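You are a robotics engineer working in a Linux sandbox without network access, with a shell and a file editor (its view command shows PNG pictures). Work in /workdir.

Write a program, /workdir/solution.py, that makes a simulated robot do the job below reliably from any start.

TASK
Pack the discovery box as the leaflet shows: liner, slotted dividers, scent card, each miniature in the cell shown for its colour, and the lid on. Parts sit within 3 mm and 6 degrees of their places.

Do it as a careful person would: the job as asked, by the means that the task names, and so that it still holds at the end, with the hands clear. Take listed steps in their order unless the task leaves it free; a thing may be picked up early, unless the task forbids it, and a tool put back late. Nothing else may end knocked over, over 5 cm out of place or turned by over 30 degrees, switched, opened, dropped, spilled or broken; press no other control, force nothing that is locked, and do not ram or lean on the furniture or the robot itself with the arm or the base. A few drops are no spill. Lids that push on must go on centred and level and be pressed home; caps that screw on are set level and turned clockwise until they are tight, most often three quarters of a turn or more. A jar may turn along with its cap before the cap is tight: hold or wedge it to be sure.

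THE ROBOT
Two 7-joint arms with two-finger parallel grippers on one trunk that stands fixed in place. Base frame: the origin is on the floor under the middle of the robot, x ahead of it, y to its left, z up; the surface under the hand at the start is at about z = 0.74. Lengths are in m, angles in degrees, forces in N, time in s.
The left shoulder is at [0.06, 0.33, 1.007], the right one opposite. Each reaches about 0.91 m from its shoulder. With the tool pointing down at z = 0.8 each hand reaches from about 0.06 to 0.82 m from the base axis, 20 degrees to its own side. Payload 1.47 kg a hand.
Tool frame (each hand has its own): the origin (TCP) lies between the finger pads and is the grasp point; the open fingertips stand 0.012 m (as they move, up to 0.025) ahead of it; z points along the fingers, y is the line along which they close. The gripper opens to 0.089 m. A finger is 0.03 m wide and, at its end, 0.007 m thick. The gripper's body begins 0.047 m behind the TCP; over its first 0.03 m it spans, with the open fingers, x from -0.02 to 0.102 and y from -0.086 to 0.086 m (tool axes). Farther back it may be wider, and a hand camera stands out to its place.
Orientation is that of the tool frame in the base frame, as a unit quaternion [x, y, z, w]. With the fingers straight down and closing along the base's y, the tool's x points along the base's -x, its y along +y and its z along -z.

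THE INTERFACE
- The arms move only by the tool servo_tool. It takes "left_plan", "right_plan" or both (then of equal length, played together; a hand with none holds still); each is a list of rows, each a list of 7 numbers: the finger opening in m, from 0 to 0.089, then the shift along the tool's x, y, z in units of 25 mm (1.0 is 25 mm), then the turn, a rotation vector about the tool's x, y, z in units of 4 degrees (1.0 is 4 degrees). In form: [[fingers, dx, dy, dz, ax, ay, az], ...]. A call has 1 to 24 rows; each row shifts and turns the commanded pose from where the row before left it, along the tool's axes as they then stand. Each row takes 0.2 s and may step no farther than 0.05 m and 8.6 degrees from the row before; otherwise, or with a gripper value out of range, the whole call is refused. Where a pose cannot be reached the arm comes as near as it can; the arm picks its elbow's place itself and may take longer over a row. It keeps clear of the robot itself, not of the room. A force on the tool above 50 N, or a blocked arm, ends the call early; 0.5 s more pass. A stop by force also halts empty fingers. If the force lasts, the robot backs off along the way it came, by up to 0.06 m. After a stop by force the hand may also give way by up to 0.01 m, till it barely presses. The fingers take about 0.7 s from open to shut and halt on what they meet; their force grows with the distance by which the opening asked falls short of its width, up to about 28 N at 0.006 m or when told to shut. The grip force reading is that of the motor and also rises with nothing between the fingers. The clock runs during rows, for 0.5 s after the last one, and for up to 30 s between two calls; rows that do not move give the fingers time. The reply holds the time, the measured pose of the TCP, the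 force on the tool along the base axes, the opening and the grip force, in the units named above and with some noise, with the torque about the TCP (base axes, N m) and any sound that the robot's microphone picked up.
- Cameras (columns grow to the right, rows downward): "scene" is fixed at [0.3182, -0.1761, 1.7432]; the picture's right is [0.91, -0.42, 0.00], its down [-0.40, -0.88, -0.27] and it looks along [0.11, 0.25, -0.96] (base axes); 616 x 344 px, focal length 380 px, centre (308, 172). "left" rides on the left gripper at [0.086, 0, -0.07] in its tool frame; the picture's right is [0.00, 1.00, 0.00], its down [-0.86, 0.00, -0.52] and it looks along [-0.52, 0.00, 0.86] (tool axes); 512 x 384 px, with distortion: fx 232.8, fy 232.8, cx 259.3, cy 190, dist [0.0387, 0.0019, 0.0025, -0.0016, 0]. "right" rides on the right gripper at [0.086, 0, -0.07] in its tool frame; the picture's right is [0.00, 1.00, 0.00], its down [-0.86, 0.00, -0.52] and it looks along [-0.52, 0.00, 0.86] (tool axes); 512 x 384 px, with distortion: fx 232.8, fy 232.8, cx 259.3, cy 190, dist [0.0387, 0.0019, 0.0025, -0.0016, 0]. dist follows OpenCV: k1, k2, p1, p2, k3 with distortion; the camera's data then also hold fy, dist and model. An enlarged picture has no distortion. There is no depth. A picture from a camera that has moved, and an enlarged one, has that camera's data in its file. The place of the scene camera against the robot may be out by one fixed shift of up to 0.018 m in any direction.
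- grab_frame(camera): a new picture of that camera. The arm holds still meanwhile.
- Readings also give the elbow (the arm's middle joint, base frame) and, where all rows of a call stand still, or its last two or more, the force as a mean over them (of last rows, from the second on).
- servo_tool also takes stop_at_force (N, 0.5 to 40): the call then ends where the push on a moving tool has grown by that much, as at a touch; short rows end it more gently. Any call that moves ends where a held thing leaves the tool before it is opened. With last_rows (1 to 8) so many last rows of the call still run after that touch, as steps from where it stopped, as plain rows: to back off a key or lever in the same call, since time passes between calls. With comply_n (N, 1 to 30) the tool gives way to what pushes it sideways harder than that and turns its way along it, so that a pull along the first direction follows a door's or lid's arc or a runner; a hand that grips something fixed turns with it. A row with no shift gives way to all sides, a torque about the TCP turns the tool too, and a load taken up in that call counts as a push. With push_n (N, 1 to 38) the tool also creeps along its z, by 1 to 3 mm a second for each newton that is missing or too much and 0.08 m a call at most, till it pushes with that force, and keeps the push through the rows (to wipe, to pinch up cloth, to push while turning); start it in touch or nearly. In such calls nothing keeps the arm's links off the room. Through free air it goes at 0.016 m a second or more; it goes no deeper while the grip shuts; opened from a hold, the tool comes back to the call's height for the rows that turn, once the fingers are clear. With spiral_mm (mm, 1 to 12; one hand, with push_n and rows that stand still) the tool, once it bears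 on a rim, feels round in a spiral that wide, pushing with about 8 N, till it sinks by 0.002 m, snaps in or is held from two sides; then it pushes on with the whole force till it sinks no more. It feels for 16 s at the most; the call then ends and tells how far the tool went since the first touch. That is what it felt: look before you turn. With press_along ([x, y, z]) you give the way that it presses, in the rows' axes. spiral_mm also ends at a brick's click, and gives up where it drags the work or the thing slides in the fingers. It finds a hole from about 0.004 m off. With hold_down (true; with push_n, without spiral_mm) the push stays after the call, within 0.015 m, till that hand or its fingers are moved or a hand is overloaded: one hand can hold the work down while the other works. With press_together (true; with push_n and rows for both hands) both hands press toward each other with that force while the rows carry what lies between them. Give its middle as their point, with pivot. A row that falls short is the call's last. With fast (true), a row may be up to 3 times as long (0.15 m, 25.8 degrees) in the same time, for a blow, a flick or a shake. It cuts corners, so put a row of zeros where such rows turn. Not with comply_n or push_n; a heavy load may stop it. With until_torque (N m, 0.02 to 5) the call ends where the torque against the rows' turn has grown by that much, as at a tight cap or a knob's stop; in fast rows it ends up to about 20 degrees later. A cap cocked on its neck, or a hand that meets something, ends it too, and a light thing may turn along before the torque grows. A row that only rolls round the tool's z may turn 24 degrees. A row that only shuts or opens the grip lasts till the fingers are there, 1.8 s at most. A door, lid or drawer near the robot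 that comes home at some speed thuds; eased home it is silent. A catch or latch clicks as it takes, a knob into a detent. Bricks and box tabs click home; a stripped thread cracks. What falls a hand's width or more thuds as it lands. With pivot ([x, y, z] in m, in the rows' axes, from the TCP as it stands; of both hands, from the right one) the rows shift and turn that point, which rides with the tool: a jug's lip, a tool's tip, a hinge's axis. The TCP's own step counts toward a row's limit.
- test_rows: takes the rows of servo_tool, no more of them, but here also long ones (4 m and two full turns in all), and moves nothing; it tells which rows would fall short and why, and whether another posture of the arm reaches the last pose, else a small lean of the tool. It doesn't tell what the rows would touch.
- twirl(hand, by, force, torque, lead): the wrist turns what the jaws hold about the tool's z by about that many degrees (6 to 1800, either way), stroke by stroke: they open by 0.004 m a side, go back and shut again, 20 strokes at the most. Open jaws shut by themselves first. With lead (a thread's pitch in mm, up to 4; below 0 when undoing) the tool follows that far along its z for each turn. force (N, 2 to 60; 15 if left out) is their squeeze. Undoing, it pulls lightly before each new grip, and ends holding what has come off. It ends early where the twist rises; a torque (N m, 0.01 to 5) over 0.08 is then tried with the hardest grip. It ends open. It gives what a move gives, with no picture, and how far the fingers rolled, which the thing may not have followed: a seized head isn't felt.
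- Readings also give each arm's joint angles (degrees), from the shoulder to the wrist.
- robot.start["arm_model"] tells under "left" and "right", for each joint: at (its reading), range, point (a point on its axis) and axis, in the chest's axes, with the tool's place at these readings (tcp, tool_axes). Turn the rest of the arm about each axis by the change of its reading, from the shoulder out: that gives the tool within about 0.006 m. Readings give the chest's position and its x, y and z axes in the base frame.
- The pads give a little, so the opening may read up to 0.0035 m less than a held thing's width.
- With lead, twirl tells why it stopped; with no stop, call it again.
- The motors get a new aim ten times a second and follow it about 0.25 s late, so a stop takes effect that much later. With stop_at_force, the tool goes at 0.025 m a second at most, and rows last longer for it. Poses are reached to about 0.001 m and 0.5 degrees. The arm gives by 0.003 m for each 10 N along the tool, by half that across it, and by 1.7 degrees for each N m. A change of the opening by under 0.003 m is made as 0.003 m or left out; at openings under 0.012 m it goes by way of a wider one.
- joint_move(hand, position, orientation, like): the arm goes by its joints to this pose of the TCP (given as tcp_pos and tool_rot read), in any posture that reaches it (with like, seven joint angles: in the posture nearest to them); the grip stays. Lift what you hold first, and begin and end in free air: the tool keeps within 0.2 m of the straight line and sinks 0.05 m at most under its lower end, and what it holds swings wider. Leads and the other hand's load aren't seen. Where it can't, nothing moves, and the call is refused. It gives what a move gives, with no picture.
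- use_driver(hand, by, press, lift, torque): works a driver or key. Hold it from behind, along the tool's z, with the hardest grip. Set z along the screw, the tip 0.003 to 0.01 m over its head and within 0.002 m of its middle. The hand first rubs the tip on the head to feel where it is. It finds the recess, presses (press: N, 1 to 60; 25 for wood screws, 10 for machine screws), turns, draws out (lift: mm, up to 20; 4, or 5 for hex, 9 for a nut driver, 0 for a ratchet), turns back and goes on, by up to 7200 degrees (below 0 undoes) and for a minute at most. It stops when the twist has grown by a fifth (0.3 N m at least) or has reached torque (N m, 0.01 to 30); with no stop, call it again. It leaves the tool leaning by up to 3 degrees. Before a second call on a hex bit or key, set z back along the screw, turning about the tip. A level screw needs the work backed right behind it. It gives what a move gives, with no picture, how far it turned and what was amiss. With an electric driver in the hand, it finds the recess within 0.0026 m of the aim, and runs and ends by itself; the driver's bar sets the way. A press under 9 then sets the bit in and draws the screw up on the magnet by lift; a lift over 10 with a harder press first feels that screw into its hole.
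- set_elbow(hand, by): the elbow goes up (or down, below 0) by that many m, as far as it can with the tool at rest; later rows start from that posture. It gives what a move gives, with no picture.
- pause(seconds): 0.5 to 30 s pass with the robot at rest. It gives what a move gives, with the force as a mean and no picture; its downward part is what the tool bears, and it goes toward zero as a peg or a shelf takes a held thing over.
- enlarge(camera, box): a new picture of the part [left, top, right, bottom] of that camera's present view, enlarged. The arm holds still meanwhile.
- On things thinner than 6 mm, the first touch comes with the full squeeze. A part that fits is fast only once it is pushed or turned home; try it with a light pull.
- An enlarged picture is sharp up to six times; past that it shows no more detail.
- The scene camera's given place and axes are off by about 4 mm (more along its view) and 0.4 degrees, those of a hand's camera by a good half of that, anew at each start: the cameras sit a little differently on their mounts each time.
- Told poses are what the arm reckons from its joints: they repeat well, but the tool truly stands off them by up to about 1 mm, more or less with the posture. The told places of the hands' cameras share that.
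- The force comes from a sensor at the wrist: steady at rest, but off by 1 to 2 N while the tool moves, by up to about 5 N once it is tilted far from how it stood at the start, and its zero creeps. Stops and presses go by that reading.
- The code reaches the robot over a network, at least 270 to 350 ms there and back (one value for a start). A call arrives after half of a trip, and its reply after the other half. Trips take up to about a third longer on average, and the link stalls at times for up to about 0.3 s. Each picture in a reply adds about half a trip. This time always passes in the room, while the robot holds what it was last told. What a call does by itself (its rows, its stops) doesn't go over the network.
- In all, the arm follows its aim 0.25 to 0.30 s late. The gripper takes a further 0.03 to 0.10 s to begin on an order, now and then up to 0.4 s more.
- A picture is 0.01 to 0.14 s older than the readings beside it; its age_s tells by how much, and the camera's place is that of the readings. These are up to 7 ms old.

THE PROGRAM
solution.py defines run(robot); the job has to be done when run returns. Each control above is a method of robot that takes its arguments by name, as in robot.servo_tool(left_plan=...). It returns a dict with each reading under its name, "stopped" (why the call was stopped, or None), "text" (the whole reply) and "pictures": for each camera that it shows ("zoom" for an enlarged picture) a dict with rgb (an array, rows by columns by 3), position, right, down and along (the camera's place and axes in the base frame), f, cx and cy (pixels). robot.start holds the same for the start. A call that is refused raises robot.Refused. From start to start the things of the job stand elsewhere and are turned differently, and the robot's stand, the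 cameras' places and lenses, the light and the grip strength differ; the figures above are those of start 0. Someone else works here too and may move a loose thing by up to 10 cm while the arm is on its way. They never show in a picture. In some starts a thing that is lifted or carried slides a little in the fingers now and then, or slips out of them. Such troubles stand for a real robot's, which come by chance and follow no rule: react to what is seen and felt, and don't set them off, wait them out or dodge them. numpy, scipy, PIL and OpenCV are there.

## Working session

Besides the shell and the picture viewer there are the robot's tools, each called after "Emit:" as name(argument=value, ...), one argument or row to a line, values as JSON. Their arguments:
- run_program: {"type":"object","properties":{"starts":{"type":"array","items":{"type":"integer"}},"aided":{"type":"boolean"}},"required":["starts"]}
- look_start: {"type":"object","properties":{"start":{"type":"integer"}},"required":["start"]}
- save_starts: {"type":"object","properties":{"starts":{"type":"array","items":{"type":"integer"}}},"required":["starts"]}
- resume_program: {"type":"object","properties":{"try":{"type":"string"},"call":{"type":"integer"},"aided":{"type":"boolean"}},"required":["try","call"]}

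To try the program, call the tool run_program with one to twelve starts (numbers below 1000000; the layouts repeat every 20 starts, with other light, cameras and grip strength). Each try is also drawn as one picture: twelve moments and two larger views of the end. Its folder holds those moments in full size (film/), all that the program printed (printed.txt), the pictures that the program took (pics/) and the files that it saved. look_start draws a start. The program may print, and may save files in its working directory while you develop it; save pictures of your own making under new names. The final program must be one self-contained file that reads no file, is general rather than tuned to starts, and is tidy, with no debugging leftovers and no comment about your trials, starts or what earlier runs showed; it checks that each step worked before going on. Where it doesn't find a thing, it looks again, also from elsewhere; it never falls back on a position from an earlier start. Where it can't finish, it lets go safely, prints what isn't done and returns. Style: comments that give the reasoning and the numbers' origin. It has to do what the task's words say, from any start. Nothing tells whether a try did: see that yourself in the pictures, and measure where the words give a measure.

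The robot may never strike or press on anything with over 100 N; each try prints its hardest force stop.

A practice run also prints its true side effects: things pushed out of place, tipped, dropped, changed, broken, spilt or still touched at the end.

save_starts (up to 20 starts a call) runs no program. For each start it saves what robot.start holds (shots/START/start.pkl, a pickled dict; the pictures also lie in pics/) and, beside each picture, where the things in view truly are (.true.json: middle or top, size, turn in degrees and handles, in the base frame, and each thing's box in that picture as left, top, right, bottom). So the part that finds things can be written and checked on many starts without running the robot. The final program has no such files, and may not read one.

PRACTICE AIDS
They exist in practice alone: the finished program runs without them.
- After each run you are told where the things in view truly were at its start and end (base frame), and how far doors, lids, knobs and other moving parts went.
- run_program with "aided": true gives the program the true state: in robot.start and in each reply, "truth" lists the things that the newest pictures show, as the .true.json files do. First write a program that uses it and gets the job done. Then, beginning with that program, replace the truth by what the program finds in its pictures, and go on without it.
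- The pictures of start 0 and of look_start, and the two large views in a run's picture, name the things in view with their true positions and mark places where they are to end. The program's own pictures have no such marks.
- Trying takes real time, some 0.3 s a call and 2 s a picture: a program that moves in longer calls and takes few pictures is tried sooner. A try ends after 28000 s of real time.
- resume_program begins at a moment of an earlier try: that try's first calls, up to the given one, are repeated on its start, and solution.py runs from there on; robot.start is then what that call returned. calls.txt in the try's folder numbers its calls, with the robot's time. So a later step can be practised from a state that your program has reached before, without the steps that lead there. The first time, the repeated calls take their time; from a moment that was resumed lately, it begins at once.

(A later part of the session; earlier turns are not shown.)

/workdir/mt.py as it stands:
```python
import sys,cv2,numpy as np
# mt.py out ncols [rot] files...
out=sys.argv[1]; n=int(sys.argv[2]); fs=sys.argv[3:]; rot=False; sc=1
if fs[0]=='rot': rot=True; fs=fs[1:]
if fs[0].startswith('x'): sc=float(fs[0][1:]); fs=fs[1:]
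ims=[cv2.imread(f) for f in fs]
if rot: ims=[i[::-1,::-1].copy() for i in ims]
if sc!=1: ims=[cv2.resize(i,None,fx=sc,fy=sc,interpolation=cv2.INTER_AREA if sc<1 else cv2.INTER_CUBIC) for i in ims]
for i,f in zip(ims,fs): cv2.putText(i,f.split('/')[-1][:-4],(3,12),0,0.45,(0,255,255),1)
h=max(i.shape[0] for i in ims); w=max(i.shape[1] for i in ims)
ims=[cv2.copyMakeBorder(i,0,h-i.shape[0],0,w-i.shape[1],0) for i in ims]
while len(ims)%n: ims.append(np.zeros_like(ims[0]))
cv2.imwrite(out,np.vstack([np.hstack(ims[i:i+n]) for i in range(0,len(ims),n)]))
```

View /workdir/runs/027_start615/film.png

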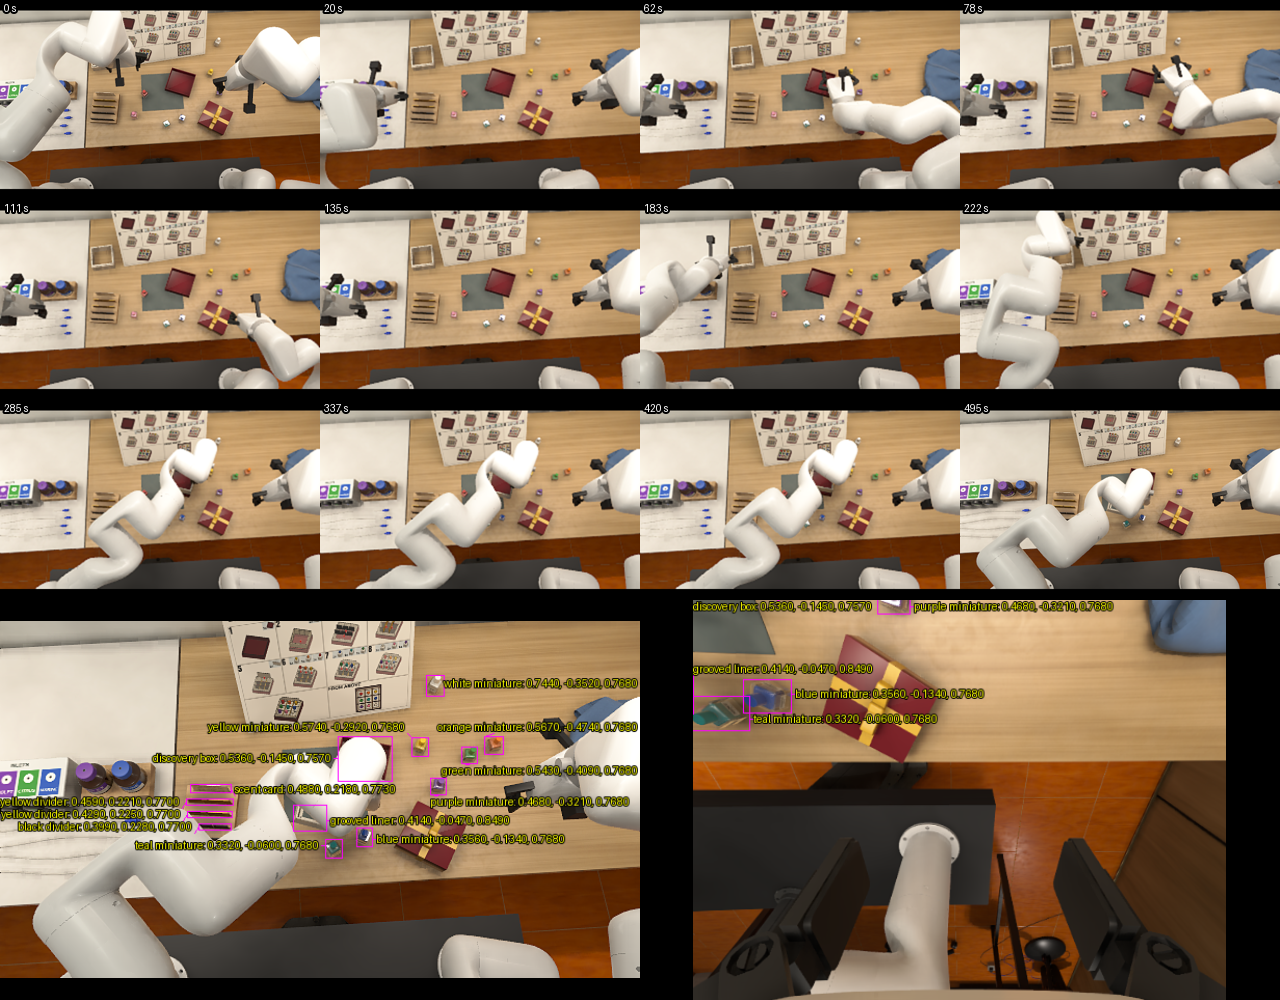

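```bash
cd /workdir && grep -n "" runs/027_start615/log.txt | sed -n '116,$p' | cut -c1-190 | head -40; F=runs/027_start615/fits; python3 mt.py /tmp/a.png 2 $F/007_*.jpg $F/008_*.jpg $F/011_*.jpg $F/012_*.jpg; python3 mt.py /tmp/b.png 1 $F/010_*.jpg $F/016_*.jpg; sed -n 1,36p runs/027_start615/log.txt | cut -c1-170
```

```text
116:line_up left  c172 j=[61, 58, -25, 54, 20, 70, 27] [521.9 -199.4 842.1 yaw 165.2 tilt 2.4]
117:   fit041 Box m=0.99 n=208 [537.1 -145.5 742.6 yaw 164.6 tilt 0.5] d=[-0.6, -0.17, -0.17, 0.08, 0.07, 0.25] 
118:   fit042 Liner m=0.59 n=46 [495.3 -137.7 810.2 yaw -15.3 tilt 0.6] d=[-1.28, 0.07, -0.27, 0.05, 0.26, -0.32] 
119:   fit043 Liner m=0.97 n=84 [496.1 -136.5 813.6 yaw -15.0 tilt 1.2] d=[-0.09, -0.92, -3.1, 0.63, -0.19, -0.63] 
120:   fit044 Liner m=0.94 n=87 [495.7 -138.1 815.2 yaw -14.6 tilt 1.1] d=[0.77, 0.44, -5.01, 0.27, -0.68, -1.04] 
121:   feel l 839>823 short=0.0 err=[0.4, -0.1, -0.4] dF=[-0.3, 0.2, 0.1] gap=5.7 c181
122:   feel l 823>807 short=0.0 err=[0.7, -0.4, 0.5] dF=[-0.3, -0.1, 1.1] gap=5.1 c182
123:   feel l 807>797 short=9.9 err=[0.8, -0.7, 9.9] dF=[0.5, -0.5, 0.2] gap=5.1 c183
124:   feel l 807>797 short=9.9 err=[0.7, -0.5, 9.9] dF=[0.2, 1.0, 0.3] gap=5.1 c184
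125:   feel l 807>843 short=0.0 err=[0.3, 0.9, -0.6] dF=[-0.4, -0.4, -1.9] gap=5.1 c185
126:line_up left  c185 j=[61, 56, -22, 57, 18, 68, 26] [520.6 -196.8 842.7 yaw 164.8 tilt 2.5]
127:   fit045 Box m=0.86 n=226 [536.9 -144.7 742.8 yaw 164.5 tilt 0.5] d=[0.48, -0.74, 0.14, 0.01, -0.04, -0.16] 
128:   fit046 Liner m=0.11 n=45 [497.4 -136.6 809.8 yaw -15.2 tilt 0.5] d=[-0.88, -0.08, -0.36, 0.01, 0.24, -0.07] 
129:   fit047 Liner m=0.22 n=92 [496.5 -137.6 810.0 yaw -15.4 tilt 0.6] d=[-1.61, 1.2, -0.57, 0.04, 0.31, 0.08] 
130:   fit048 Liner m=0.32 n=73 [498.5 -137.6 820.0 yaw -16.2 tilt 0.8] d=[-0.12, 0.74, -10.35, 0.16, 0.51, 0.89] 
131:>> Trouble: the liner does not sit in the fingers as it should.
132:put_aside left c190 j=[78, 21, -28, 108, 10, 52, 30] [397.1 -101.9 879.7 yaw 164.8 tilt 2.7]
133:>> Not done: there is no room to set the liner down. Not packed: liner, first black divider, second black divider, first yellow divider, second yellow divider, scent card, red miniature,
134:put_aside left c190 j=[78, 21, -28, 108, 10, 52, 30] [397.1 -101.9 879.7 yaw 164.8 tilt 2.7]
135:real 373s cpu 38s
overview  c4
   spot Leaflet  0.88 [670.0 -78.0 740.0 yaw -84.0 tilt 0.0]
   spot Lid  0.91 [346.0 -288.0 740.0 yaw 60.0 tilt 0.0]
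   spot Box  0.95 [536.0 -140.0 740.0 yaw 68.0 tilt 0.0]
   spot Rack  1.19 [432.0 226.0 740.0 yaw -96.0 tilt 0.0]
   spot Liner  0.89 [694.0 238.0 740.0 yaw 4.0 tilt 0.0]
   spot Miniature red 0.43 [488.0 36.0 740.0 yaw -0.0 tilt 0.0]
   spot Miniature orange 0.93 [568.0 -478.0 740.0 yaw -0.0 tilt 0.0]
   spot Miniature yellow 0.79 [576.0 -292.0 740.0 yaw -0.0 tilt 0.0]
   spot Miniature green 0.91 [546.0 -410.0 740.0 yaw -0.0 tilt 0.0]
   spot Miniature teal 0.95 [334.0 -60.0 740.0 yaw -0.0 tilt 0.0]
   spot Miniature blue 0.94 [358.0 -134.0 740.0 yaw -0.0 tilt 0.0]
   spot Miniature purple 0.79 [470.0 -322.0 740.0 yaw -0.0 tilt 0.0]
   spot Miniature pink 0.94 [386.0 86.0 740.0 yaw -0.0 tilt 0.0]
   spot Miniature white 0.94 [746.0 -354.0 740.0 yaw -0.0 tilt 0.0]
read_leaflet c17
   fit001 Leaflet m=0.96 n=106 [664.4 -76.2 742.0 yaw -83.7 tilt 0.0] d=[-2.48, -4.86, 1.04, -0.01, -0.03, 0.28] 
   joint_move [-14.8, -39.6, 0.2, 135.7, 0.1, 83.9, -14.9] [0.3298, -0.3997, 1.0601] c21
   fit002 Leaflet m=1.00 n=106 [666.2 -76.1 744.1 yaw -83.5 tilt 0.2] d=[-2.39, -2.57, 2.95, -0.2, 0.06, 0.49] 
calibrate right c23 j=[123, -38, -116, 158, -4, -58, -37] [551.9 -236.2 904.9 yaw -159.0 tilt 67.9]
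locate lid  c23
   spot Lid  0.98 [346.5 -285.5 740.0 yaw 58.0 tilt 0.0]
   fit003 Lid m=0.95 n=257 [348.3 -285.4 740.6 yaw 148.6 tilt 0.7] d=[-1.43, -1.05, -0.44, 0.2, 0.66, 0.57] 
   joint_move [-14.9, -39.5, 0.3, 135.6, 0.1, 83.9, -14.8] [0.3302, -0.4001, 1.06] c36
   joint_move [-15.0, -39.6, 0.3, 135.8, 0.3, 83.8, -14.9] [0.33, -0.4, 1.0599] c42
   mount 5 ([0.47, 1.72, 0.98], '[346.0 -285.6 740.8 yaw 148.6 tilt 0.0]')
calibrate left c44 j=[-10, -40, -3, 136, -2, 84, -13] [330.8 400.6 1059.5 yaw 179.9 tilt 0.5]
locate liner  c44
   spot Liner  0.76 [696.5 238.5 740.0 yaw 4.0 tilt 0.0]
   fit004 Liner m=1.00 n=214 [695.8 237.1 739.4 yaw 94.7 tilt 0.2] d=[-1.31, 0.76, -1.64, -0.03, -0.18, 0.69] 
   joint_move [-14.4, -39.8, -0.1, 135.9, -0.1, 83.7, -14.4] [0.3296, 0.4003, 1.0599] c59
   mount 5 ([-1.11, 0.28, -1.39], '[695.5 238.2 740.8 yaw 94.7 tilt 0.0]')
locate box  c61
   spot Box  0.91 [534.5 -147.5 740.0 yaw 68.0 tilt 0.0]
   fit005 Box m=1.00 n=231 [534.4 -142.0 742.7 yaw 158.4 tilt 0.6] d=[2.16, -5.03, 1.72, 0.57, 0.25, 0.43] 
pack liner  c65
```

View /tmp/a.png

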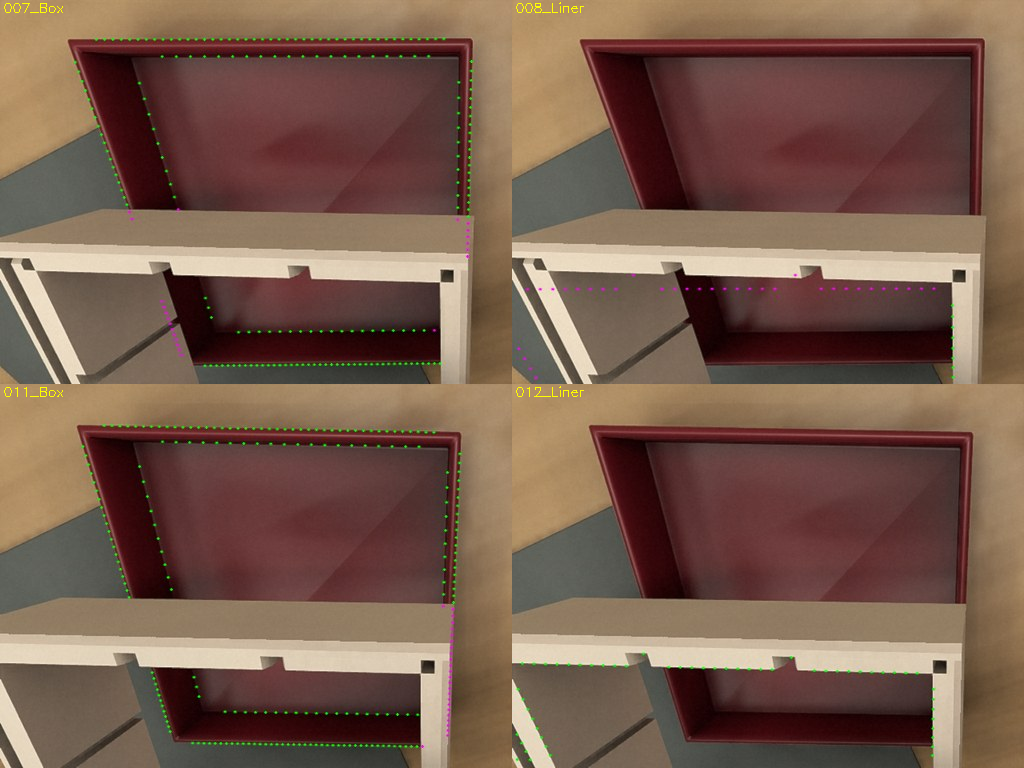

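View /tmp/b.png

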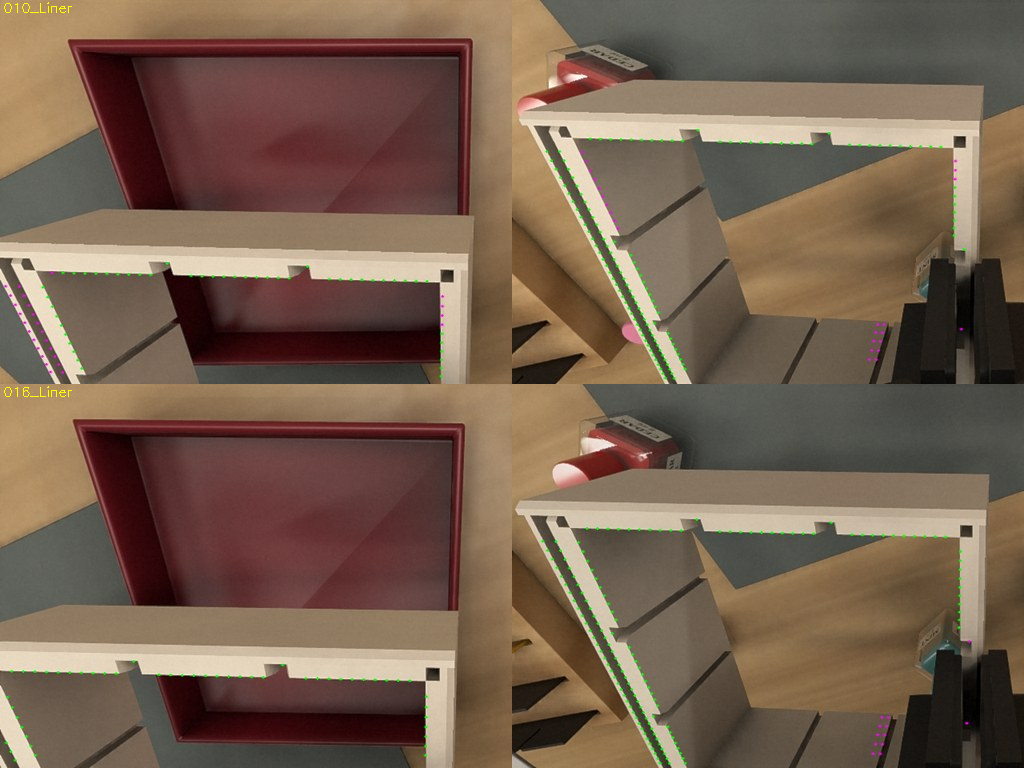

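```bash
cd /workdir && cat src/c_vision.py | sed -n 1,260p; cat dev.py | head -60
```

```text
# ---------------------------------------------------------------- pictures and outline fitting

# Mixes of R, G, B, of which the best counts. "maroon" and "yellow" are near zero on wood, so
# shadows barely show in them. "black" is for dark grey against wood, white or maroon.
CHANNEL_MIX = {"light": [(0, 0.3, 0.7)], "maroon": [(1, -1.3, 0)], "yellow": [(0.5, 0.5, -1.6)],
               "black": [(-0.8, -0.2, 0), (-1, 1, 0)]}
CHANNELS = [*CHANNEL_MIX, "any"]

# Hue, half its range, and the ranges of saturation and of brightness (wood is 1), as measured
# in pictures balanced on the table's wood. The first nine are the miniatures' colours.
COLOURS = {
    "red": (2, 10, 0.42, 2, 0.62, 9), "orange": (24, 8, 0.52, 2, 0.7, 9),
    "yellow": (45, 8, 0.52, 2, 0.7, 9), "green": (112, 28, 0.24, 2, 0.4, 9),
    "teal": (180, 22, 0.26, 2, 0.45, 9), "blue": (228, 18, 0.3, 2, 0.45, 9),
    "purple": (272, 24, 0.24, 2, 0.4, 9), "pink": (337, 16, 0.2, 0.5, 0.78, 9),
    "white": (0, 360, -1, 0.17, 0.8, 9),
    "maroon": (352, 18, 0.17, 2, 0.2, 0.95), "gold": (40, 10, 0.52, 2, 0.3, 9),
    "black": (0, 360, -1, 2, -1, 0.42), "charcoal": (0, 360, -1, 0.35, -1, 0.44),
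    "wood": (35, 10, 0.22, 0.5, 0.55, 9),     "mat": (0, 360, -1, 0.15, 0.35, 0.75)}
SCENTS = list(COLOURS)[:9]
WOOD = np.array([1, 0.85, 0.64])  # its colour where paper comes out neutral


def wood_in(rgb):
    """The colour that the table's wood has in a wide picture, or None if it shows too little."""
    hue, saturation, value = cv2.split(cv2.cvtColor(rgb.astype(np.float32) / 255, cv2.COLOR_RGB2HSV))
    wooden = (abs(hue - 40) < 13) & (abs(saturation - 0.4) < 0.15) & (value > 0.3)
    return np.median(rgb[wooden], 0) if wooden.mean() > 0.05 else None


class View:
    """A picture without distortion, with the pose of its camera and the solids that are known
    to stand in the way."""

    def __init__(self, picture, mount_error=np.eye(4), solids=(), wood=180 * WOOD):
        self.rgb = picture["rgb"]
        self.focal = np.array([picture["f"], picture.get("fy", picture["f"])], float)
        self.centre = np.array([picture["cx"], picture["cy"]], float)
        if picture.get("dist") is not None:
            K = np.array([[self.focal[0], 0, self.centre[0]], [0, self.focal[1], self.centre[1]],
                          [0, 0, 1]])
            self.rgb = cv2.undistort(self.rgb, K, np.array(picture["dist"], float))
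        axes = np.column_stack([picture[k] for k in ("right", "down", "along")])
        self.told = pose(1000 * np.array(picture["position"]),
                         np.degrees(Rotation.from_matrix(axes).as_rotvec()))
        self.pose = self.told @ mount_error
        self.solids, self.wood = list(solids), wood
        self.smooth = cv2.GaussianBlur(self.rgb.astype(np.float32), (0, 0), 0.6)
        self.image = self.smooth * (180 / max(float(np.percentile(self.smooth.max(2), 85)), 20))

    @property
    def eye(self):
        return self.pose[:3, 3]

    def project(self, points):
        c = apply(inverse(self.pose), points)
        return c[..., :2] / np.maximum(c[..., 2:], 1) * self.focal + self.centre

    def inside(self, pixels, margin=0):
        size = np.array(self.rgb.shape[1::-1])
        return np.all((pixels >= margin) & (pixels <= size - 1 - margin), axis=-1)

    def sample(self, image, points):
        """The image's values at an array (rows x columns x 3) of points."""
        return cv2.remap(image, self.project(points).astype(np.float32), None, cv2.INTER_LINEAR)

    @cached_property
    def open(self):
        """1 where the picture shows the room rather than the hand or what it holds."""
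        return cv2.erode(self.unhidden(self.solids), np.ones((5, 5)))

    def unhidden(self, solids):
        """1 where the picture shows none of the solids."""
        height, width = self.rgb.shape[:2]
        pixels = np.dstack(np.meshgrid(np.arange(1, width, 3), np.arange(1, height, 3)))
        rays = np.dstack([(pixels - self.centre) / self.focal, np.ones(pixels.shape[:2])])
        free = ~hidden(apply(self.pose, 600 * rays.reshape(-1, 3)), self.eye, solids)
        free = cv2.resize(free.reshape(rays.shape[:2]).astype(np.float32), (width, height))
        return cv2.erode(free * self.rgb.any(2), np.ones((3, 3)))

    @cached_property
    def hsv(self):
        return cv2.cvtColor((self.smooth * WOOD / self.wood).astype(np.float32), cv2.COLOR_RGB2HSV)


def likeness(hsv, colour, shaded=False):
    """From 0 to 1, how well pixels have a colour; the borders of its ranges are soft. The ranges
    are for faces that look up; `shaded` lets in flanks too, except where they would be just grey."""
    middle, reach, palest, deepest, darkest, lightest = COLOURS[colour]
    darkest *= 1 if not shaded else 0.75 if colour == "white" else 0.4
    hue, saturation, value = np.moveaxis(hsv, -1, 0)
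    margins = [(reach - abs(wrap(hue - middle))) / 4, (saturation - palest) / 0.08,
               (deepest - saturation) / 0.08, (value - darkest) / 0.1, (lightest - value) / 0.1]
    return np.clip(np.minimum.reduce(margins) + 0.5, 0, 1).astype(np.float32)


class TableMap:
    """Views laid over each other on a level grid, to spot things by their colour patterns."""
    cell = 2.0

    def __init__(self, views, low, high):
        self.views, self.layers = views, {}
        x, y = np.meshgrid(*(np.arange(a, b, self.cell) for a, b in zip(low, high)))
        self.points = np.dstack([x, y, np.full(x.shape, TABLE)])

    def layer(self, colour, height):
        """In what share of the views the points at this height have the colour."""
        if (colour, height) not in self.layers:
            points, total, seen = self.points + height * Z, 0, 0
            for view in self.views:
                # Glare pales what is seen from straight above, and flat views smear it.
                slope = np.linalg.norm((points - view.eye)[..., :2], axis=2) / (view.eye[2] - TABLE)
                weight = np.interp(slope, (0.1, 0.3, 1, 1.5), (0.3, 1, 1, 0))
                weight *= view.sample(view.open, points)
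                total += weight * view.sample(likeness(view.hsv, colour), points)
                seen += weight
            self.layers[colour, height] = (total / np.maximum(seen, 0.2)).astype(np.float32)
        return self.layers[colour, height]

    def spot(self, shape, allowed, turns):
        """The pose where the shape's pattern fits best, and its score: about 1 for a clear find."""
        reach = np.ceil((np.abs(shape.extent[:, 0]).max() * 1.2 + 35) / self.cell)
        x, y = np.meshgrid(*2 * [np.arange(-reach, reach + 1) * self.cell])
        best = (None, -np.inf)
        for yaw in turns:
            cos, sin = np.cos(np.radians(yaw)), np.sin(np.radians(yaw))
            kernels = {}
            for weight, colour, height, region in shape.pattern:
                mask = region(cos * x + sin * y, cos * y - sin * x)
                kernels[colour, height] = kernels.get((colour, height), 0) + weight * mask / mask.sum()
            score = sum(cv2.filter2D(self.layer(*key), -1, kernel) for key, kernel in kernels.items())
            score[~allowed] = -np.inf
            cell = np.unravel_index(score.argmax(), score.shape)
            if score[cell] > best[1]:
                best = (upright(*self.points[cell], yaw), score[cell])
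        return best


class Edges:
    """The visible edge samples of a shape at pose T in one view, and the contrast that the
    picture shows across each of them, up to `reach` mm to either side."""

    def __init__(self, view, shape, T, reach):
        table = np.array(shape.outline(apply(inverse(T), view.eye))).reshape(-1, 12)
        points = apply(T, table[:, :3])
        along, inward = table[:, 3:6] @ T[:3, :3].T, table[:, 6:9] @ T[:3, :3].T
        across = unit(np.cross(along, points - view.eye))
        across *= np.where(np.sum(across * inward, 1) < 0, -1, 1)[:, None]
        points -= across * table[:, 11:]
        solids = view.solids + [(T, solid) for solid in shape.solids]
        keep = view.inside(view.project(points), 4) & ~hidden(points, view.eye, solids)
        self.points, self.across, table = points[keep], across[keep], table[keep]
        self.view, self.count = view, int(keep.sum())
        if not self.count:
            return
        self.pixel = np.median(apply(inverse(view.pose), self.points)[:, 2]) / view.focal[0]
        self.step = self.pixel / 2
        half = int(reach / self.step) + 4
        self.offsets = np.arange(-half + 1, half) * self.step
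        line = self.points[:, None] + np.outer(np.arange(-half, half + 1), self.step)[None] \
            * self.across[:, None]
        profile = sum(view.sample(view.image, line + k * self.pixel * along[keep][:, None])
                      for k in (-1.5, 0, 1.5)) / 3
        slope = profile[:, 2:] - profile[:, :-2]
        self.contrast = np.linalg.norm(slope, axis=2) / 1.7
        for index, mixes in enumerate(CHANNEL_MIX.values()):
            rows = table[:, 9] == index
            self.contrast[rows] = (slope[rows] @ np.transpose(mixes)).max(2) * table[rows, 10:11]

    def rates(self, pivot):
        """How far each sample moves across its edge per mm and degree of motion about `pivot`."""
        turn = np.radians(np.cross(self.points - pivot[:3, 3], self.across))
        return np.hstack([self.across @ pivot[:3, :3], turn @ pivot[:3, :3]])

    def votes(self, blur):
        """Contrast squashed to 0..1, so that no strong stray edge outvotes several true ones."""
        strength = np.maximum(self.contrast, 0)
        votes = ndimage.maximum_filter1d(strength / (strength + 8), 1 + 2 * int(blur / self.step), 1)
        return ndimage.gaussian_filter1d(votes, max(0.5 * blur / self.step, 0.5), 1)

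    def nearest(self, reach):
        """Offset to each sample's best edge, and whether it stands out from the grain."""
        c = self.contrast
        peak = np.zeros(c.shape, bool)
        peak[:, 1:-1] = (c[:, 1:-1] >= c[:, 2:]) & (c[:, 1:-1] > c[:, :-2]) & (c[:, 1:-1] > 2.5)
        merit = peak * np.sqrt(np.abs(c)) * np.exp(-(self.offsets / reach) ** 2)
        j = np.clip(merit.argmax(1), 1, c.shape[1] - 2)
        rows = np.arange(self.count)
        left, top, right = c[rows, j - 1], c[rows, j], c[rows, j + 1]
        fine = np.clip(0.5 * (left - right) / np.minimum(left - 2 * top + right, -1e-6), -1, 1)
        return self.offsets[j] + fine * self.step, peak[rows, j]


class Fit:
    """A fitted pose; `matched` is the share of the outline that lies on edges in the pictures."""

    def __init__(self, T, matched=0.0, count=0):
        self.pose, self.matched, self.count = T, matched, count
        self.merit = matched * count / (count + 20)  # a few samples match too easily


def moved_about(pivot, motion):
    return pivot @ pose(motion[:3], motion[3:]) @ inverse(pivot)


def search_grid(views, shape, T, pivot, spread):
    """The best start for a fit, from a grid over the three least certain freedoms."""
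    seen = [e for e in (Edges(view, shape, T, 0) for view in views) if e.count]
    if not seen:
        return T
    lever = np.percentile(np.abs(np.vstack([e.rates(pivot) for e in seen])), 85, axis=0)
    span = 2.5 * spread * lever
    blur = max(span.max() / 10, 0.4)
    axes = [np.zeros(1)] * 6
    for k in np.argsort(-span)[:3]:
        axes[k] = np.linspace(-2.5, 2.5, 1 + 2 * int(np.ceil(1.5 * span[k] / blur))) * spread[k]
    grid = np.array(list(itertools.product(*axes)))
    score = np.zeros(len(grid))
    for edges in (Edges(e.view, shape, T, 2.5 * span.max() + 1) for e in seen):
        votes = edges.votes(blur)
        for rates, row in zip(edges.rates(pivot), votes):
            score += np.interp(grid @ rates, edges.offsets, row, left=0, right=0)
    score *= 1 - 0.01 * np.sum((grid / spread) ** 2, 1)
    return moved_about(pivot, grid[score.argmax()]) @ T


def refine(views, shape, T, guess, spread, pivot):
    """Pull the outline from T onto the nearest edges, with ever shorter reach."""
    for reach in (2.0, 1.4, 1.0, 0.7, 0.5, 0.5):
        rates, offsets, scales, count = [], [], [], 0
        for view in views:
            scale = max(reach, 2 * np.linalg.norm(T[:3, 3] - view.eye) / view.focal[0])
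            edges = Edges(view, shape, T, 1.5 * scale)
            count += edges.count
            if edges.count:
                offset, found = edges.nearest(scale)
                rates.append(edges.rates(pivot)[found])
                offsets.append(offset[found])
                scales.append(np.full(found.sum(), scale))
        if count < 8:
            return Fit(guess)
        J, offset, scale = np.vstack(rates), np.concatenate(offsets), np.concatenate(scales)
        so_far = inverse(pivot) @ T @ inverse(guess) @ pivot
        state, motion = np.r_[so_far[:3, 3], turn_of(so_far)], np.zeros(6)
        for _ in range(4):
            # Neighbouring samples err together, so each counts as good to 0.7 only.
            weight = 1 / (0.7 * (1 + (2 * (offset - J @ motion) / scale) ** 2)) ** 2
            motion = np.linalg.solve(J.T @ (J * weight[:, None]) + np.diag(spread ** -2.0),
                                     J.T @ (weight * offset) - state / spread ** 2)
        T = moved_about(pivot, motion) @ T
    return Fit(T, np.sum(np.abs(offset - J @ motion) < 0.6 * scale) / count, count / len(views))


def fit(views, shape, guess, spread, pivot=None, thorough=True):
    """Fit a shape's outline to the views. `spread` is how far (one sigma, in shift and turn about
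    `pivot`) the true pose may be from the guess."""
    spread = np.array(spread, float)
    pivot = guess if pivot is None else pivot
    best = refine(views, shape, search_grid(views, shape, guess, pivot, spread), guess, spread, pivot)
import json,glob,sys,os,pickle,time
_src=''.join(open(f).read() for f in sorted(glob.glob('src/[a-z]_*.py')))
exec(compile(_src,'solution','exec'))
def load_pic(png):
    d=json.load(open(png[:-4]+'.json')); d['rgb']=cv2.imread(png)[:,:,::-1].copy(); return d
def truth_of(layout):
    return json.load(open(f'shots/{layout}/pics/000_scene.true.json'))['things']
def hand_solids(pic,gap=88.8):
    # tool pose from the told camera pose
    axes=np.column_stack([pic[k] for k in ('right','down','along')]); C=np.eye(4); C[:3,:3]=axes; C[:3,3]=1000*np.array(pic['position'])
    M=np.eye(4); M[:3,:3]=Rotation.from_matrix(np.array([[0,1,0],[-.857,0,-.515],[-.515,0,.857]]).T).as_matrix(); M[:3,3]=(86,0,-70)
    class A: pass
    a=A(); a.gap=gap; a.pose=C@inverse(M); return Arm.solids(a)
def survey_views(layout):
    fs=sorted(f for f in glob.glob(f'sv/{layout}/*.png') if '/000_' not in f)
    return [View(p,solids=hand_solids(p)) for p in map(load_pic,fs)]
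def overlay(view,shape,T,im=None):
    if im is None: im=view.rgb[:,:,::-1].copy()
    e=Edges(view,shape,T,1.5)
    if e.count:
        sc=max(0.5,2*e.pixel)
        off,found=e.nearest(sc)
        for u,o,f in zip(view.project(e.points),off,found):
            cv2.circle(im,tuple((u*16).astype(int).tolist()),12,(0,255,0) if f and abs(o)<0.6*sc else (255,0,255),-1,cv2.LINE_AA,4)
    return im
def fmt(T): return f'[{T[0,3]:.1f} {T[1,3]:.1f} {T[2,3]:.1f} yaw {yaw_of(T):.1f} tilt {min(tilt_of(T),180-tilt_of(T)):.1f}]'
def fmt6(D): return np.round(np.r_[D[:3,3],turn_of(D)],2).tolist()
def grid(ims,n,out='v/a.png',scale=1):
    h=max(i.shape[0] for i in ims); w=max(i.shape[1] for i in ims)
    ims=[cv2.copyMakeBorder(i,0,h-i.shape[0],0,w-i.shape[1],0) for i in ims]
    while len(ims)%n: ims.append(np.zeros_like(ims[0]))
    im=np.vstack([np.hstack(ims[i:i+n]) for i in range(0,len(ims),n)])
    cv2.imwrite(out,im if scale==1 else cv2.resize(im,None,fx=scale,fy=scale,interpolation=cv2.INTER_AREA))
def load_fit(path):
    d=pickle.load(open(path,'rb')); vs=[]
    for w in d['views']:
        T=w['told']; pic=dict(rgb=cv2.imdecode(w['rgb'],1),f=w['focal'][0],fy=w['focal'][1],cx=w['centre'][0],cy=w['centre'][1],position=T[:3,3]/1000,right=T[:3,0],down=T[:3,1],along=T[:3,2])
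        v=View(pic,solids=w['solids'],wood=w.get('wood',180*WOOD)); v.pose=w['pose'].copy(); vs.append(v)
    a=d['attrs']; nm=d['shape']
    if nm=='Plate': sh=CARD if a['length']==85 else BLACK_DIVIDER if a['colour']=='black' else YELLOW_DIVIDER
    elif nm=='Miniature': sh=Miniature(a['colour'])
    elif nm=='Rack': 
        b=Bench(type('R',(),dict(start=pickle.load(open('shots/0/start.pkl','rb'))))); sh=b.rack.shape
        for t in b.plates[:5-a['n']]: t.carrier=None
    else: sh=globals()[nm]()
    d['views']=vs; d['shape']=sh
    return d
def load_views(ws):
    vs=[]
    for w in ws:
        T=w['told']; pic=dict(rgb=cv2.imdecode(w['rgb'],1),f=w['focal'][0],fy=w['focal'][1],cx=w['centre'][0],cy=w['centre'][1],position=T[:3,3]/1000,right=T[:3,0],down=T[:3,1],along=T[:3,2])
        v=View(pic,solids=w['solids'],wood=w.get('wood',180*WOOD)); v.pose=w['pose'].copy(); vs.append(v)
    return vs
def load_plate(f):
    d=pickle.load(open(f,'rb'))
    p=Packer(type('R',(),dict(start=pickle.load(open('shots/0/start.pkl','rb')))))
    p.table=Thing('table',Shape(),d['table'][0]); p.table.shape.extent=d['table'][1]; p.bare=d['bare']
    by={t.name:t for t in p.things}
    for t in p.things: t.carrier=None; t.local=d['things'][t.name][0] if t.name in d['things'] else None
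    for n,(T,c) in d['things'].items():
```

```bash
cd /workdir && grep -n "" runs/027_start602/log.txt | sed -n '/pack liner/,/pack first black/p' | cut -c1-170 | head -60;  grep -n "" runs/027_start602/log.txt | sed -n '/pack red/,$p' | cut -c1-190 | head -60
```

```text
32:pack liner  c47
33:locate liner  c47
34:   spot Liner  1.00 [684.0 297.8 740.0 yaw 178.0 tilt 0.0]
35:   fit005 Liner m=1.00 n=214 [681.8 297.2 740.4 yaw 178.0 tilt 0.3] d=[2.15, 0.72, -0.6, -0.25, 0.21, -0.02] 
36:   plan left span 6.0 tool [683.4 348.4 792.7 yaw 178.0 tilt 0.3] effort 0.1 place None 0s
37:pick left liner  c50 j=[147, -55, -117, 69, -48, 82, 54] [706.7 308.9 911.9 yaw -150.0 tilt 0.4]
38:   feel l 834>793 short=0.0 err=[0.3, 0.4, 0.5] dF=[0.0, -0.1, -0.1] gap=14.4 c52
39:   feel l 793>813 short=0.0 err=[-0.0, 0.1, 0.4] dF=[0.0, -0.1, -0.8] gap=6.0 c54
40:line_up left  c54 j=[136, -61, -115, 84, -57, 71, 26] [683.4 348.5 813.1 yaw 178.1 tilt 0.5]
41:   fit006 Box m=0.84 n=203 [671.6 68.5 742.9 yaw 133.3 tilt 0.1] d=[-2.12, 1.8, 2.71, 0.82, -0.91, 0.44] 
42:   fit007 Liner m=0.32 n=38 [646.9 101.9 811.0 yaw 133.0 tilt 0.9] d=[1.42, 0.25, 0.6, 0.01, -0.64, 0.06] 
43:   fit008 Liner m=0.28 n=73 [647.2 101.6 811.2 yaw 133.1 tilt 0.9] d=[1.89, 0.29, 0.37, -0.01, -0.9, -0.04] 
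44:   fit009 Liner m=0.49 n=109 [645.5 104.9 799.1 yaw 135.1 tilt 1.2] d=[-3.77, -0.36, 12.14, 0.31, -0.75, -2.0] 
45:>> Trouble: the liner does not sit in the fingers as it should.
46:put_aside left c59 j=[130, -54, -100, 104, -57, 73, 0] [598.0 223.0 875.0 yaw 133.1 tilt 1.4]
47:set_down left  c59 j=[130, -54, -100, 104, -57, 73, 0] [598.0 223.0 875.0 yaw 133.1 tilt 1.4]
48:   feel l 863>801 short=0.0 err=[1.1, 0.7, -0.1] dF=[0.2, 0.6, 2.1] gap=6.0 c61
49:   feel l 801>785 short=15.8 err=[1.1, 0.5, 15.8] dF=[0.2, -0.6, -0.7] gap=6.0 c62
50:locate liner  c64
51:   spot Liner  0.92 [634.5 270.5 740.0 yaw -150.0 tilt 0.0]
52:   fit010 Liner m=1.00 n=214 [633.0 270.4 740.5 yaw -149.9 tilt 0.3] d=[1.33, -0.65, -0.51, 0.03, 0.32, 0.13] 
53:   plan left span 6.0 tool [606.9 314.8 792.6 yaw -149.9 tilt 0.3] effort 0.1 place None 0s
54:pick left liner  c66 j=[139, -54, -105, 85, -53, 81, 6] [656.5 252.6 911.9 yaw 149.7 tilt 0.0]
55:   feel l 834>793 short=0.0 err=[0.3, -0.1, -0.4] dF=[0.1, 0.1, -0.4] gap=15.2 c68
56:   feel l 793>813 short=0.0 err=[-0.1, -0.1, -0.6] dF=[0.2, 0.1, -0.6] gap=6.0 c70
57:line_up left  c70 j=[128, -49, -115, 106, -52, 60, 64] [606.8 314.7 812.0 yaw -150.0 tilt 0.3]
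58:   fit011 Box m=0.93 n=221 [671.4 68.3 743.0 yaw 133.2 tilt 0.3] d=[0.02, 0.28, 0.17, 0.31, -0.23, -0.08] 
59:   fit012 Liner m=0.84 n=38 [646.8 99.0 811.9 yaw 133.5 tilt 0.2] d=[0.36, 0.19, -0.37, 0.02, 0.12, -0.2] 
60:   fit013 Liner m=1.00 n=68 [646.1 98.9 811.8 yaw 133.5 tilt 0.2] d=[0.21, 0.9, -0.33, 0.13, -0.26, -0.13] 
61:   fit014 Liner m=1.00 n=68 [646.1 98.9 811.8 yaw 133.5 tilt 0.2] d=[0.21, 0.89, -0.39, 0.15, -0.28, -0.14] 
62:   feel l 834>818 short=0.0 err=[0.2, 0.0, -0.5] dF=[0.0, -0.4, -0.2] gap=6.0 c79
63:   feel l 818>802 short=0.0 err=[-0.0, 0.5, 0.5] dF=[0.7, 0.4, 2.2] gap=6.0 c80
64:   feel l 802>792 short=10.4 err=[-0.2, 0.4, 10.4] dF=[0.0, 0.1, -0.4] gap=6.0 c81
65:   feel l 802>792 short=10.3 err=[-0.1, 0.3, 10.3] dF=[-0.5, -0.4, -0.4] gap=6.0 c82
66:   feel l 802>838 short=0.0 err=[-0.2, -0.4, -0.9] dF=[-0.3, 0.3, -1.3] gap=6.0 c83
67:line_up left  c83 j=[171, -71, -113, 54, -60, 84, -7] [711.8 106.4 837.6 yaw 133.3 tilt 0.4]
68:   fit015 Box m=0.94 n=225 [671.5 68.7 743.0 yaw 133.3 tilt 0.5] d=[0.22, -0.29, -0.03, 0.15, -0.13, 0.06] 
69:   fit016 Liner m=1.00 n=41 [645.9 99.6 811.1 yaw 133.1 tilt 0.7] d=[-0.92, -0.3, -0.22, 0.03, 0.29, -0.13] 
70:   feel l 838>822 short=5.5 err=[0.5, -0.3, 5.5] dF=[0.3, -0.1, 1.9] gap=6.0 c90
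71:   feel l 828>838 short=0.0 err=[-0.3, 0.3, -0.6] dF=[-0.2, -0.1, -1.8] gap=6.0 c91
72:line_up left  c91 j=[172, -71, -113, 53, -61, 85, -8] [713.1 106.0 837.0 yaw 132.9 tilt 0.7]
73:   fit017 Box m=0.94 n=222 [671.6 68.5 742.9 yaw 133.4 tilt 0.4] d=[-0.21, 0.03, -0.08, -0.09, 0.05, 0.07] 
74:   fit018 Liner m=1.00 n=41 [645.8 99.3 811.5 yaw 133.6 tilt 0.9] d=[0.17, 0.33, 0.54, 0.11, -0.32, -0.07] 
75:   fit019 Liner m=0.98 n=80 [646.2 99.1 811.1 yaw 133.5 tilt 0.5] d=[0.32, 0.25, 0.78, 0.22, 0.18, -0.01] 
76:   fit020 Liner m=0.96 n=80 [646.2 99.0 811.0 yaw 133.5 tilt 0.6] d=[0.25, 0.31, 0.99, 0.13, 0.26, -0.07] 
77:   feel l 838>822 short=5.1 err=[0.2, 0.2, 5.1] dF=[0.3, 0.0, 1.2] gap=6.0 c100
78:   feel l 828>837 short=0.0 err=[-0.3, 0.1, -0.3] dF=[-0.3, 0.2, -1.6] gap=6.0 c101
79:line_up left  c101 j=[171, -74, -107, 53, -66, 87, -6] [712.2 107.1 837.2 yaw 133.3 tilt 0.7]
80:   fit021 Box m=0.90 n=223 [671.6 68.5 743.1 yaw 133.4 tilt 0.4] d=[-0.08, -0.0, 0.15, 0.04, 0.06, 0.05] 
81:   fit022 Liner m=1.00 n=40 [645.8 99.6 811.3 yaw 133.1 tilt 0.4] d=[0.0, -0.05, 0.47, 0.08, -0.26, -0.1] 
82:   fit023 Liner m=0.98 n=80 [646.1 99.5 811.1 yaw 133.0 tilt 0.2] d=[0.16, -0.18, 0.58, 0.17, 0.04, -0.01] 
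83:   fit024 Liner m=0.97 n=81 [646.1 99.4 811.0 yaw 133.0 tilt 0.3] d=[0.09, -0.14, 0.76, 0.1, 0.1, -0.06] 
84:   feel l 838>822 short=4.9 err=[-0.3, 0.6, 4.9] dF=[-0.2, 0.1, 1.0] gap=6.0 c110
85:   feel l 827>837 short=0.0 err=[-0.1, -0.3, -0.6] dF=[0.3, -0.3, -1.5] gap=6.0 c111
86:line_up left  c111 j=[172, -74, -108, 52, -65, 87, -7] [712.9 106.0 836.5 yaw 133.2 tilt 1.0]
87:   fit025 Box m=0.90 n=224 [671.8 68.6 743.1 yaw 133.6 tilt 0.4] d=[0.01, -0.23, 0.06, 0.0, 0.0, 0.14] 
88:   fit026 Liner m=1.00 n=41 [645.9 99.5 810.9 yaw 133.1 tilt 0.4] d=[-0.2, 0.0, 0.67, 0.1, -0.32, -0.03] 
89:   fit027 Liner m=0.98 n=81 [646.2 99.5 810.6 yaw 133.0 tilt 0.2] d=[-0.12, -0.14, 0.87, 0.22, -0.05, 0.07] 
90:   fit028 Liner m=0.98 n=81 [646.1 99.4 810.5 yaw 133.1 tilt 0.4] d=[-0.2, -0.08, 1.11, 0.11, 0.01, 0.02] 
91:   feel l 838>822 short=0.0 err=[0.8, 0.8, 0.3] dF=[0.0, 0.0, -0.1] gap=6.0 c120
199:pack red miniature  c272
200:locate_miniature red miniature  c272
201:   spot Miniature red 0.91 [882.5 -163.5 740.0 yaw -0.0 tilt 0.0]
202:   fit068 Miniature m=1.00 n=90 [881.7 -164.9 740.7 yaw 18.8 tilt 0.5] d=[-1.14, -1.12, -0.25, -0.02, -0.5, 3.78] 
203:   plan right span 15.2 tool [872.8 -174.5 811.1 yaw -131.2 tilt 48.4] effort 3.5 place [532.0 -38.0 740.0 yaw 45.0 tilt 0.0] 1s
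204:pick right red miniature  c275 j=[13, 40, -4, 88, -109, 7, 118] [777.5 -165.6 871.1 yaw -179.9 tilt 54.3]
205:   feel r 837>811 short=0.0 err=[-0.5, 0.3, -0.8] dF=[0.0, -0.2, 0.2] gap=24.4 c279
206:   feel r 811>831 short=0.0 err=[0.3, 0.9, -0.9] dF=[0.2, 0.1, -0.4] gap=14.8 c281
207:set_down right  c281 j=[-4, 69, 22, 51, 30, 31, -73] [873.1 -173.6 830.2 yaw -131.0 tilt 48.4]
208:   STOP c282 stopped in row 5 (right hand): the held thing left the tool; the commanded pose is now the measured one [0.3293, 0.399, 1.0608] [0.8722, -0.1733, 0.904] 0.008 0.0
209:>> Trouble: the red miniature slipped out of the fingers.
210:locate_miniature red miniature  c282
211:   blobs [[832.0, -129.0, 758.0]]
212:examine red miniature  c289
213:   fallen069 Miniature m=0.85 n=156 [877.0 -121.5 757.9 yaw -170.8 tilt 89.0] d=[44.9, 7.14, -0.07, 126.07, 17.57, -124.97] mid [ 849. -126.  757.] axis [-0.99 -0.16 -0.02] []
214:   cap red 0.79
215:>> Not done: the red miniature is out of reach. Not packed: red miniature, orange miniature, yellow miniature, green miniature, teal miniature, blue miniature, purple miniature, pink min
216:   joint_move [-14.2, -39.6, -0.3, 135.7, 0.0, 83.8, -14.7] [0.3302, -0.4002, 1.0606] c300
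217:real 578s cpu 49s
```

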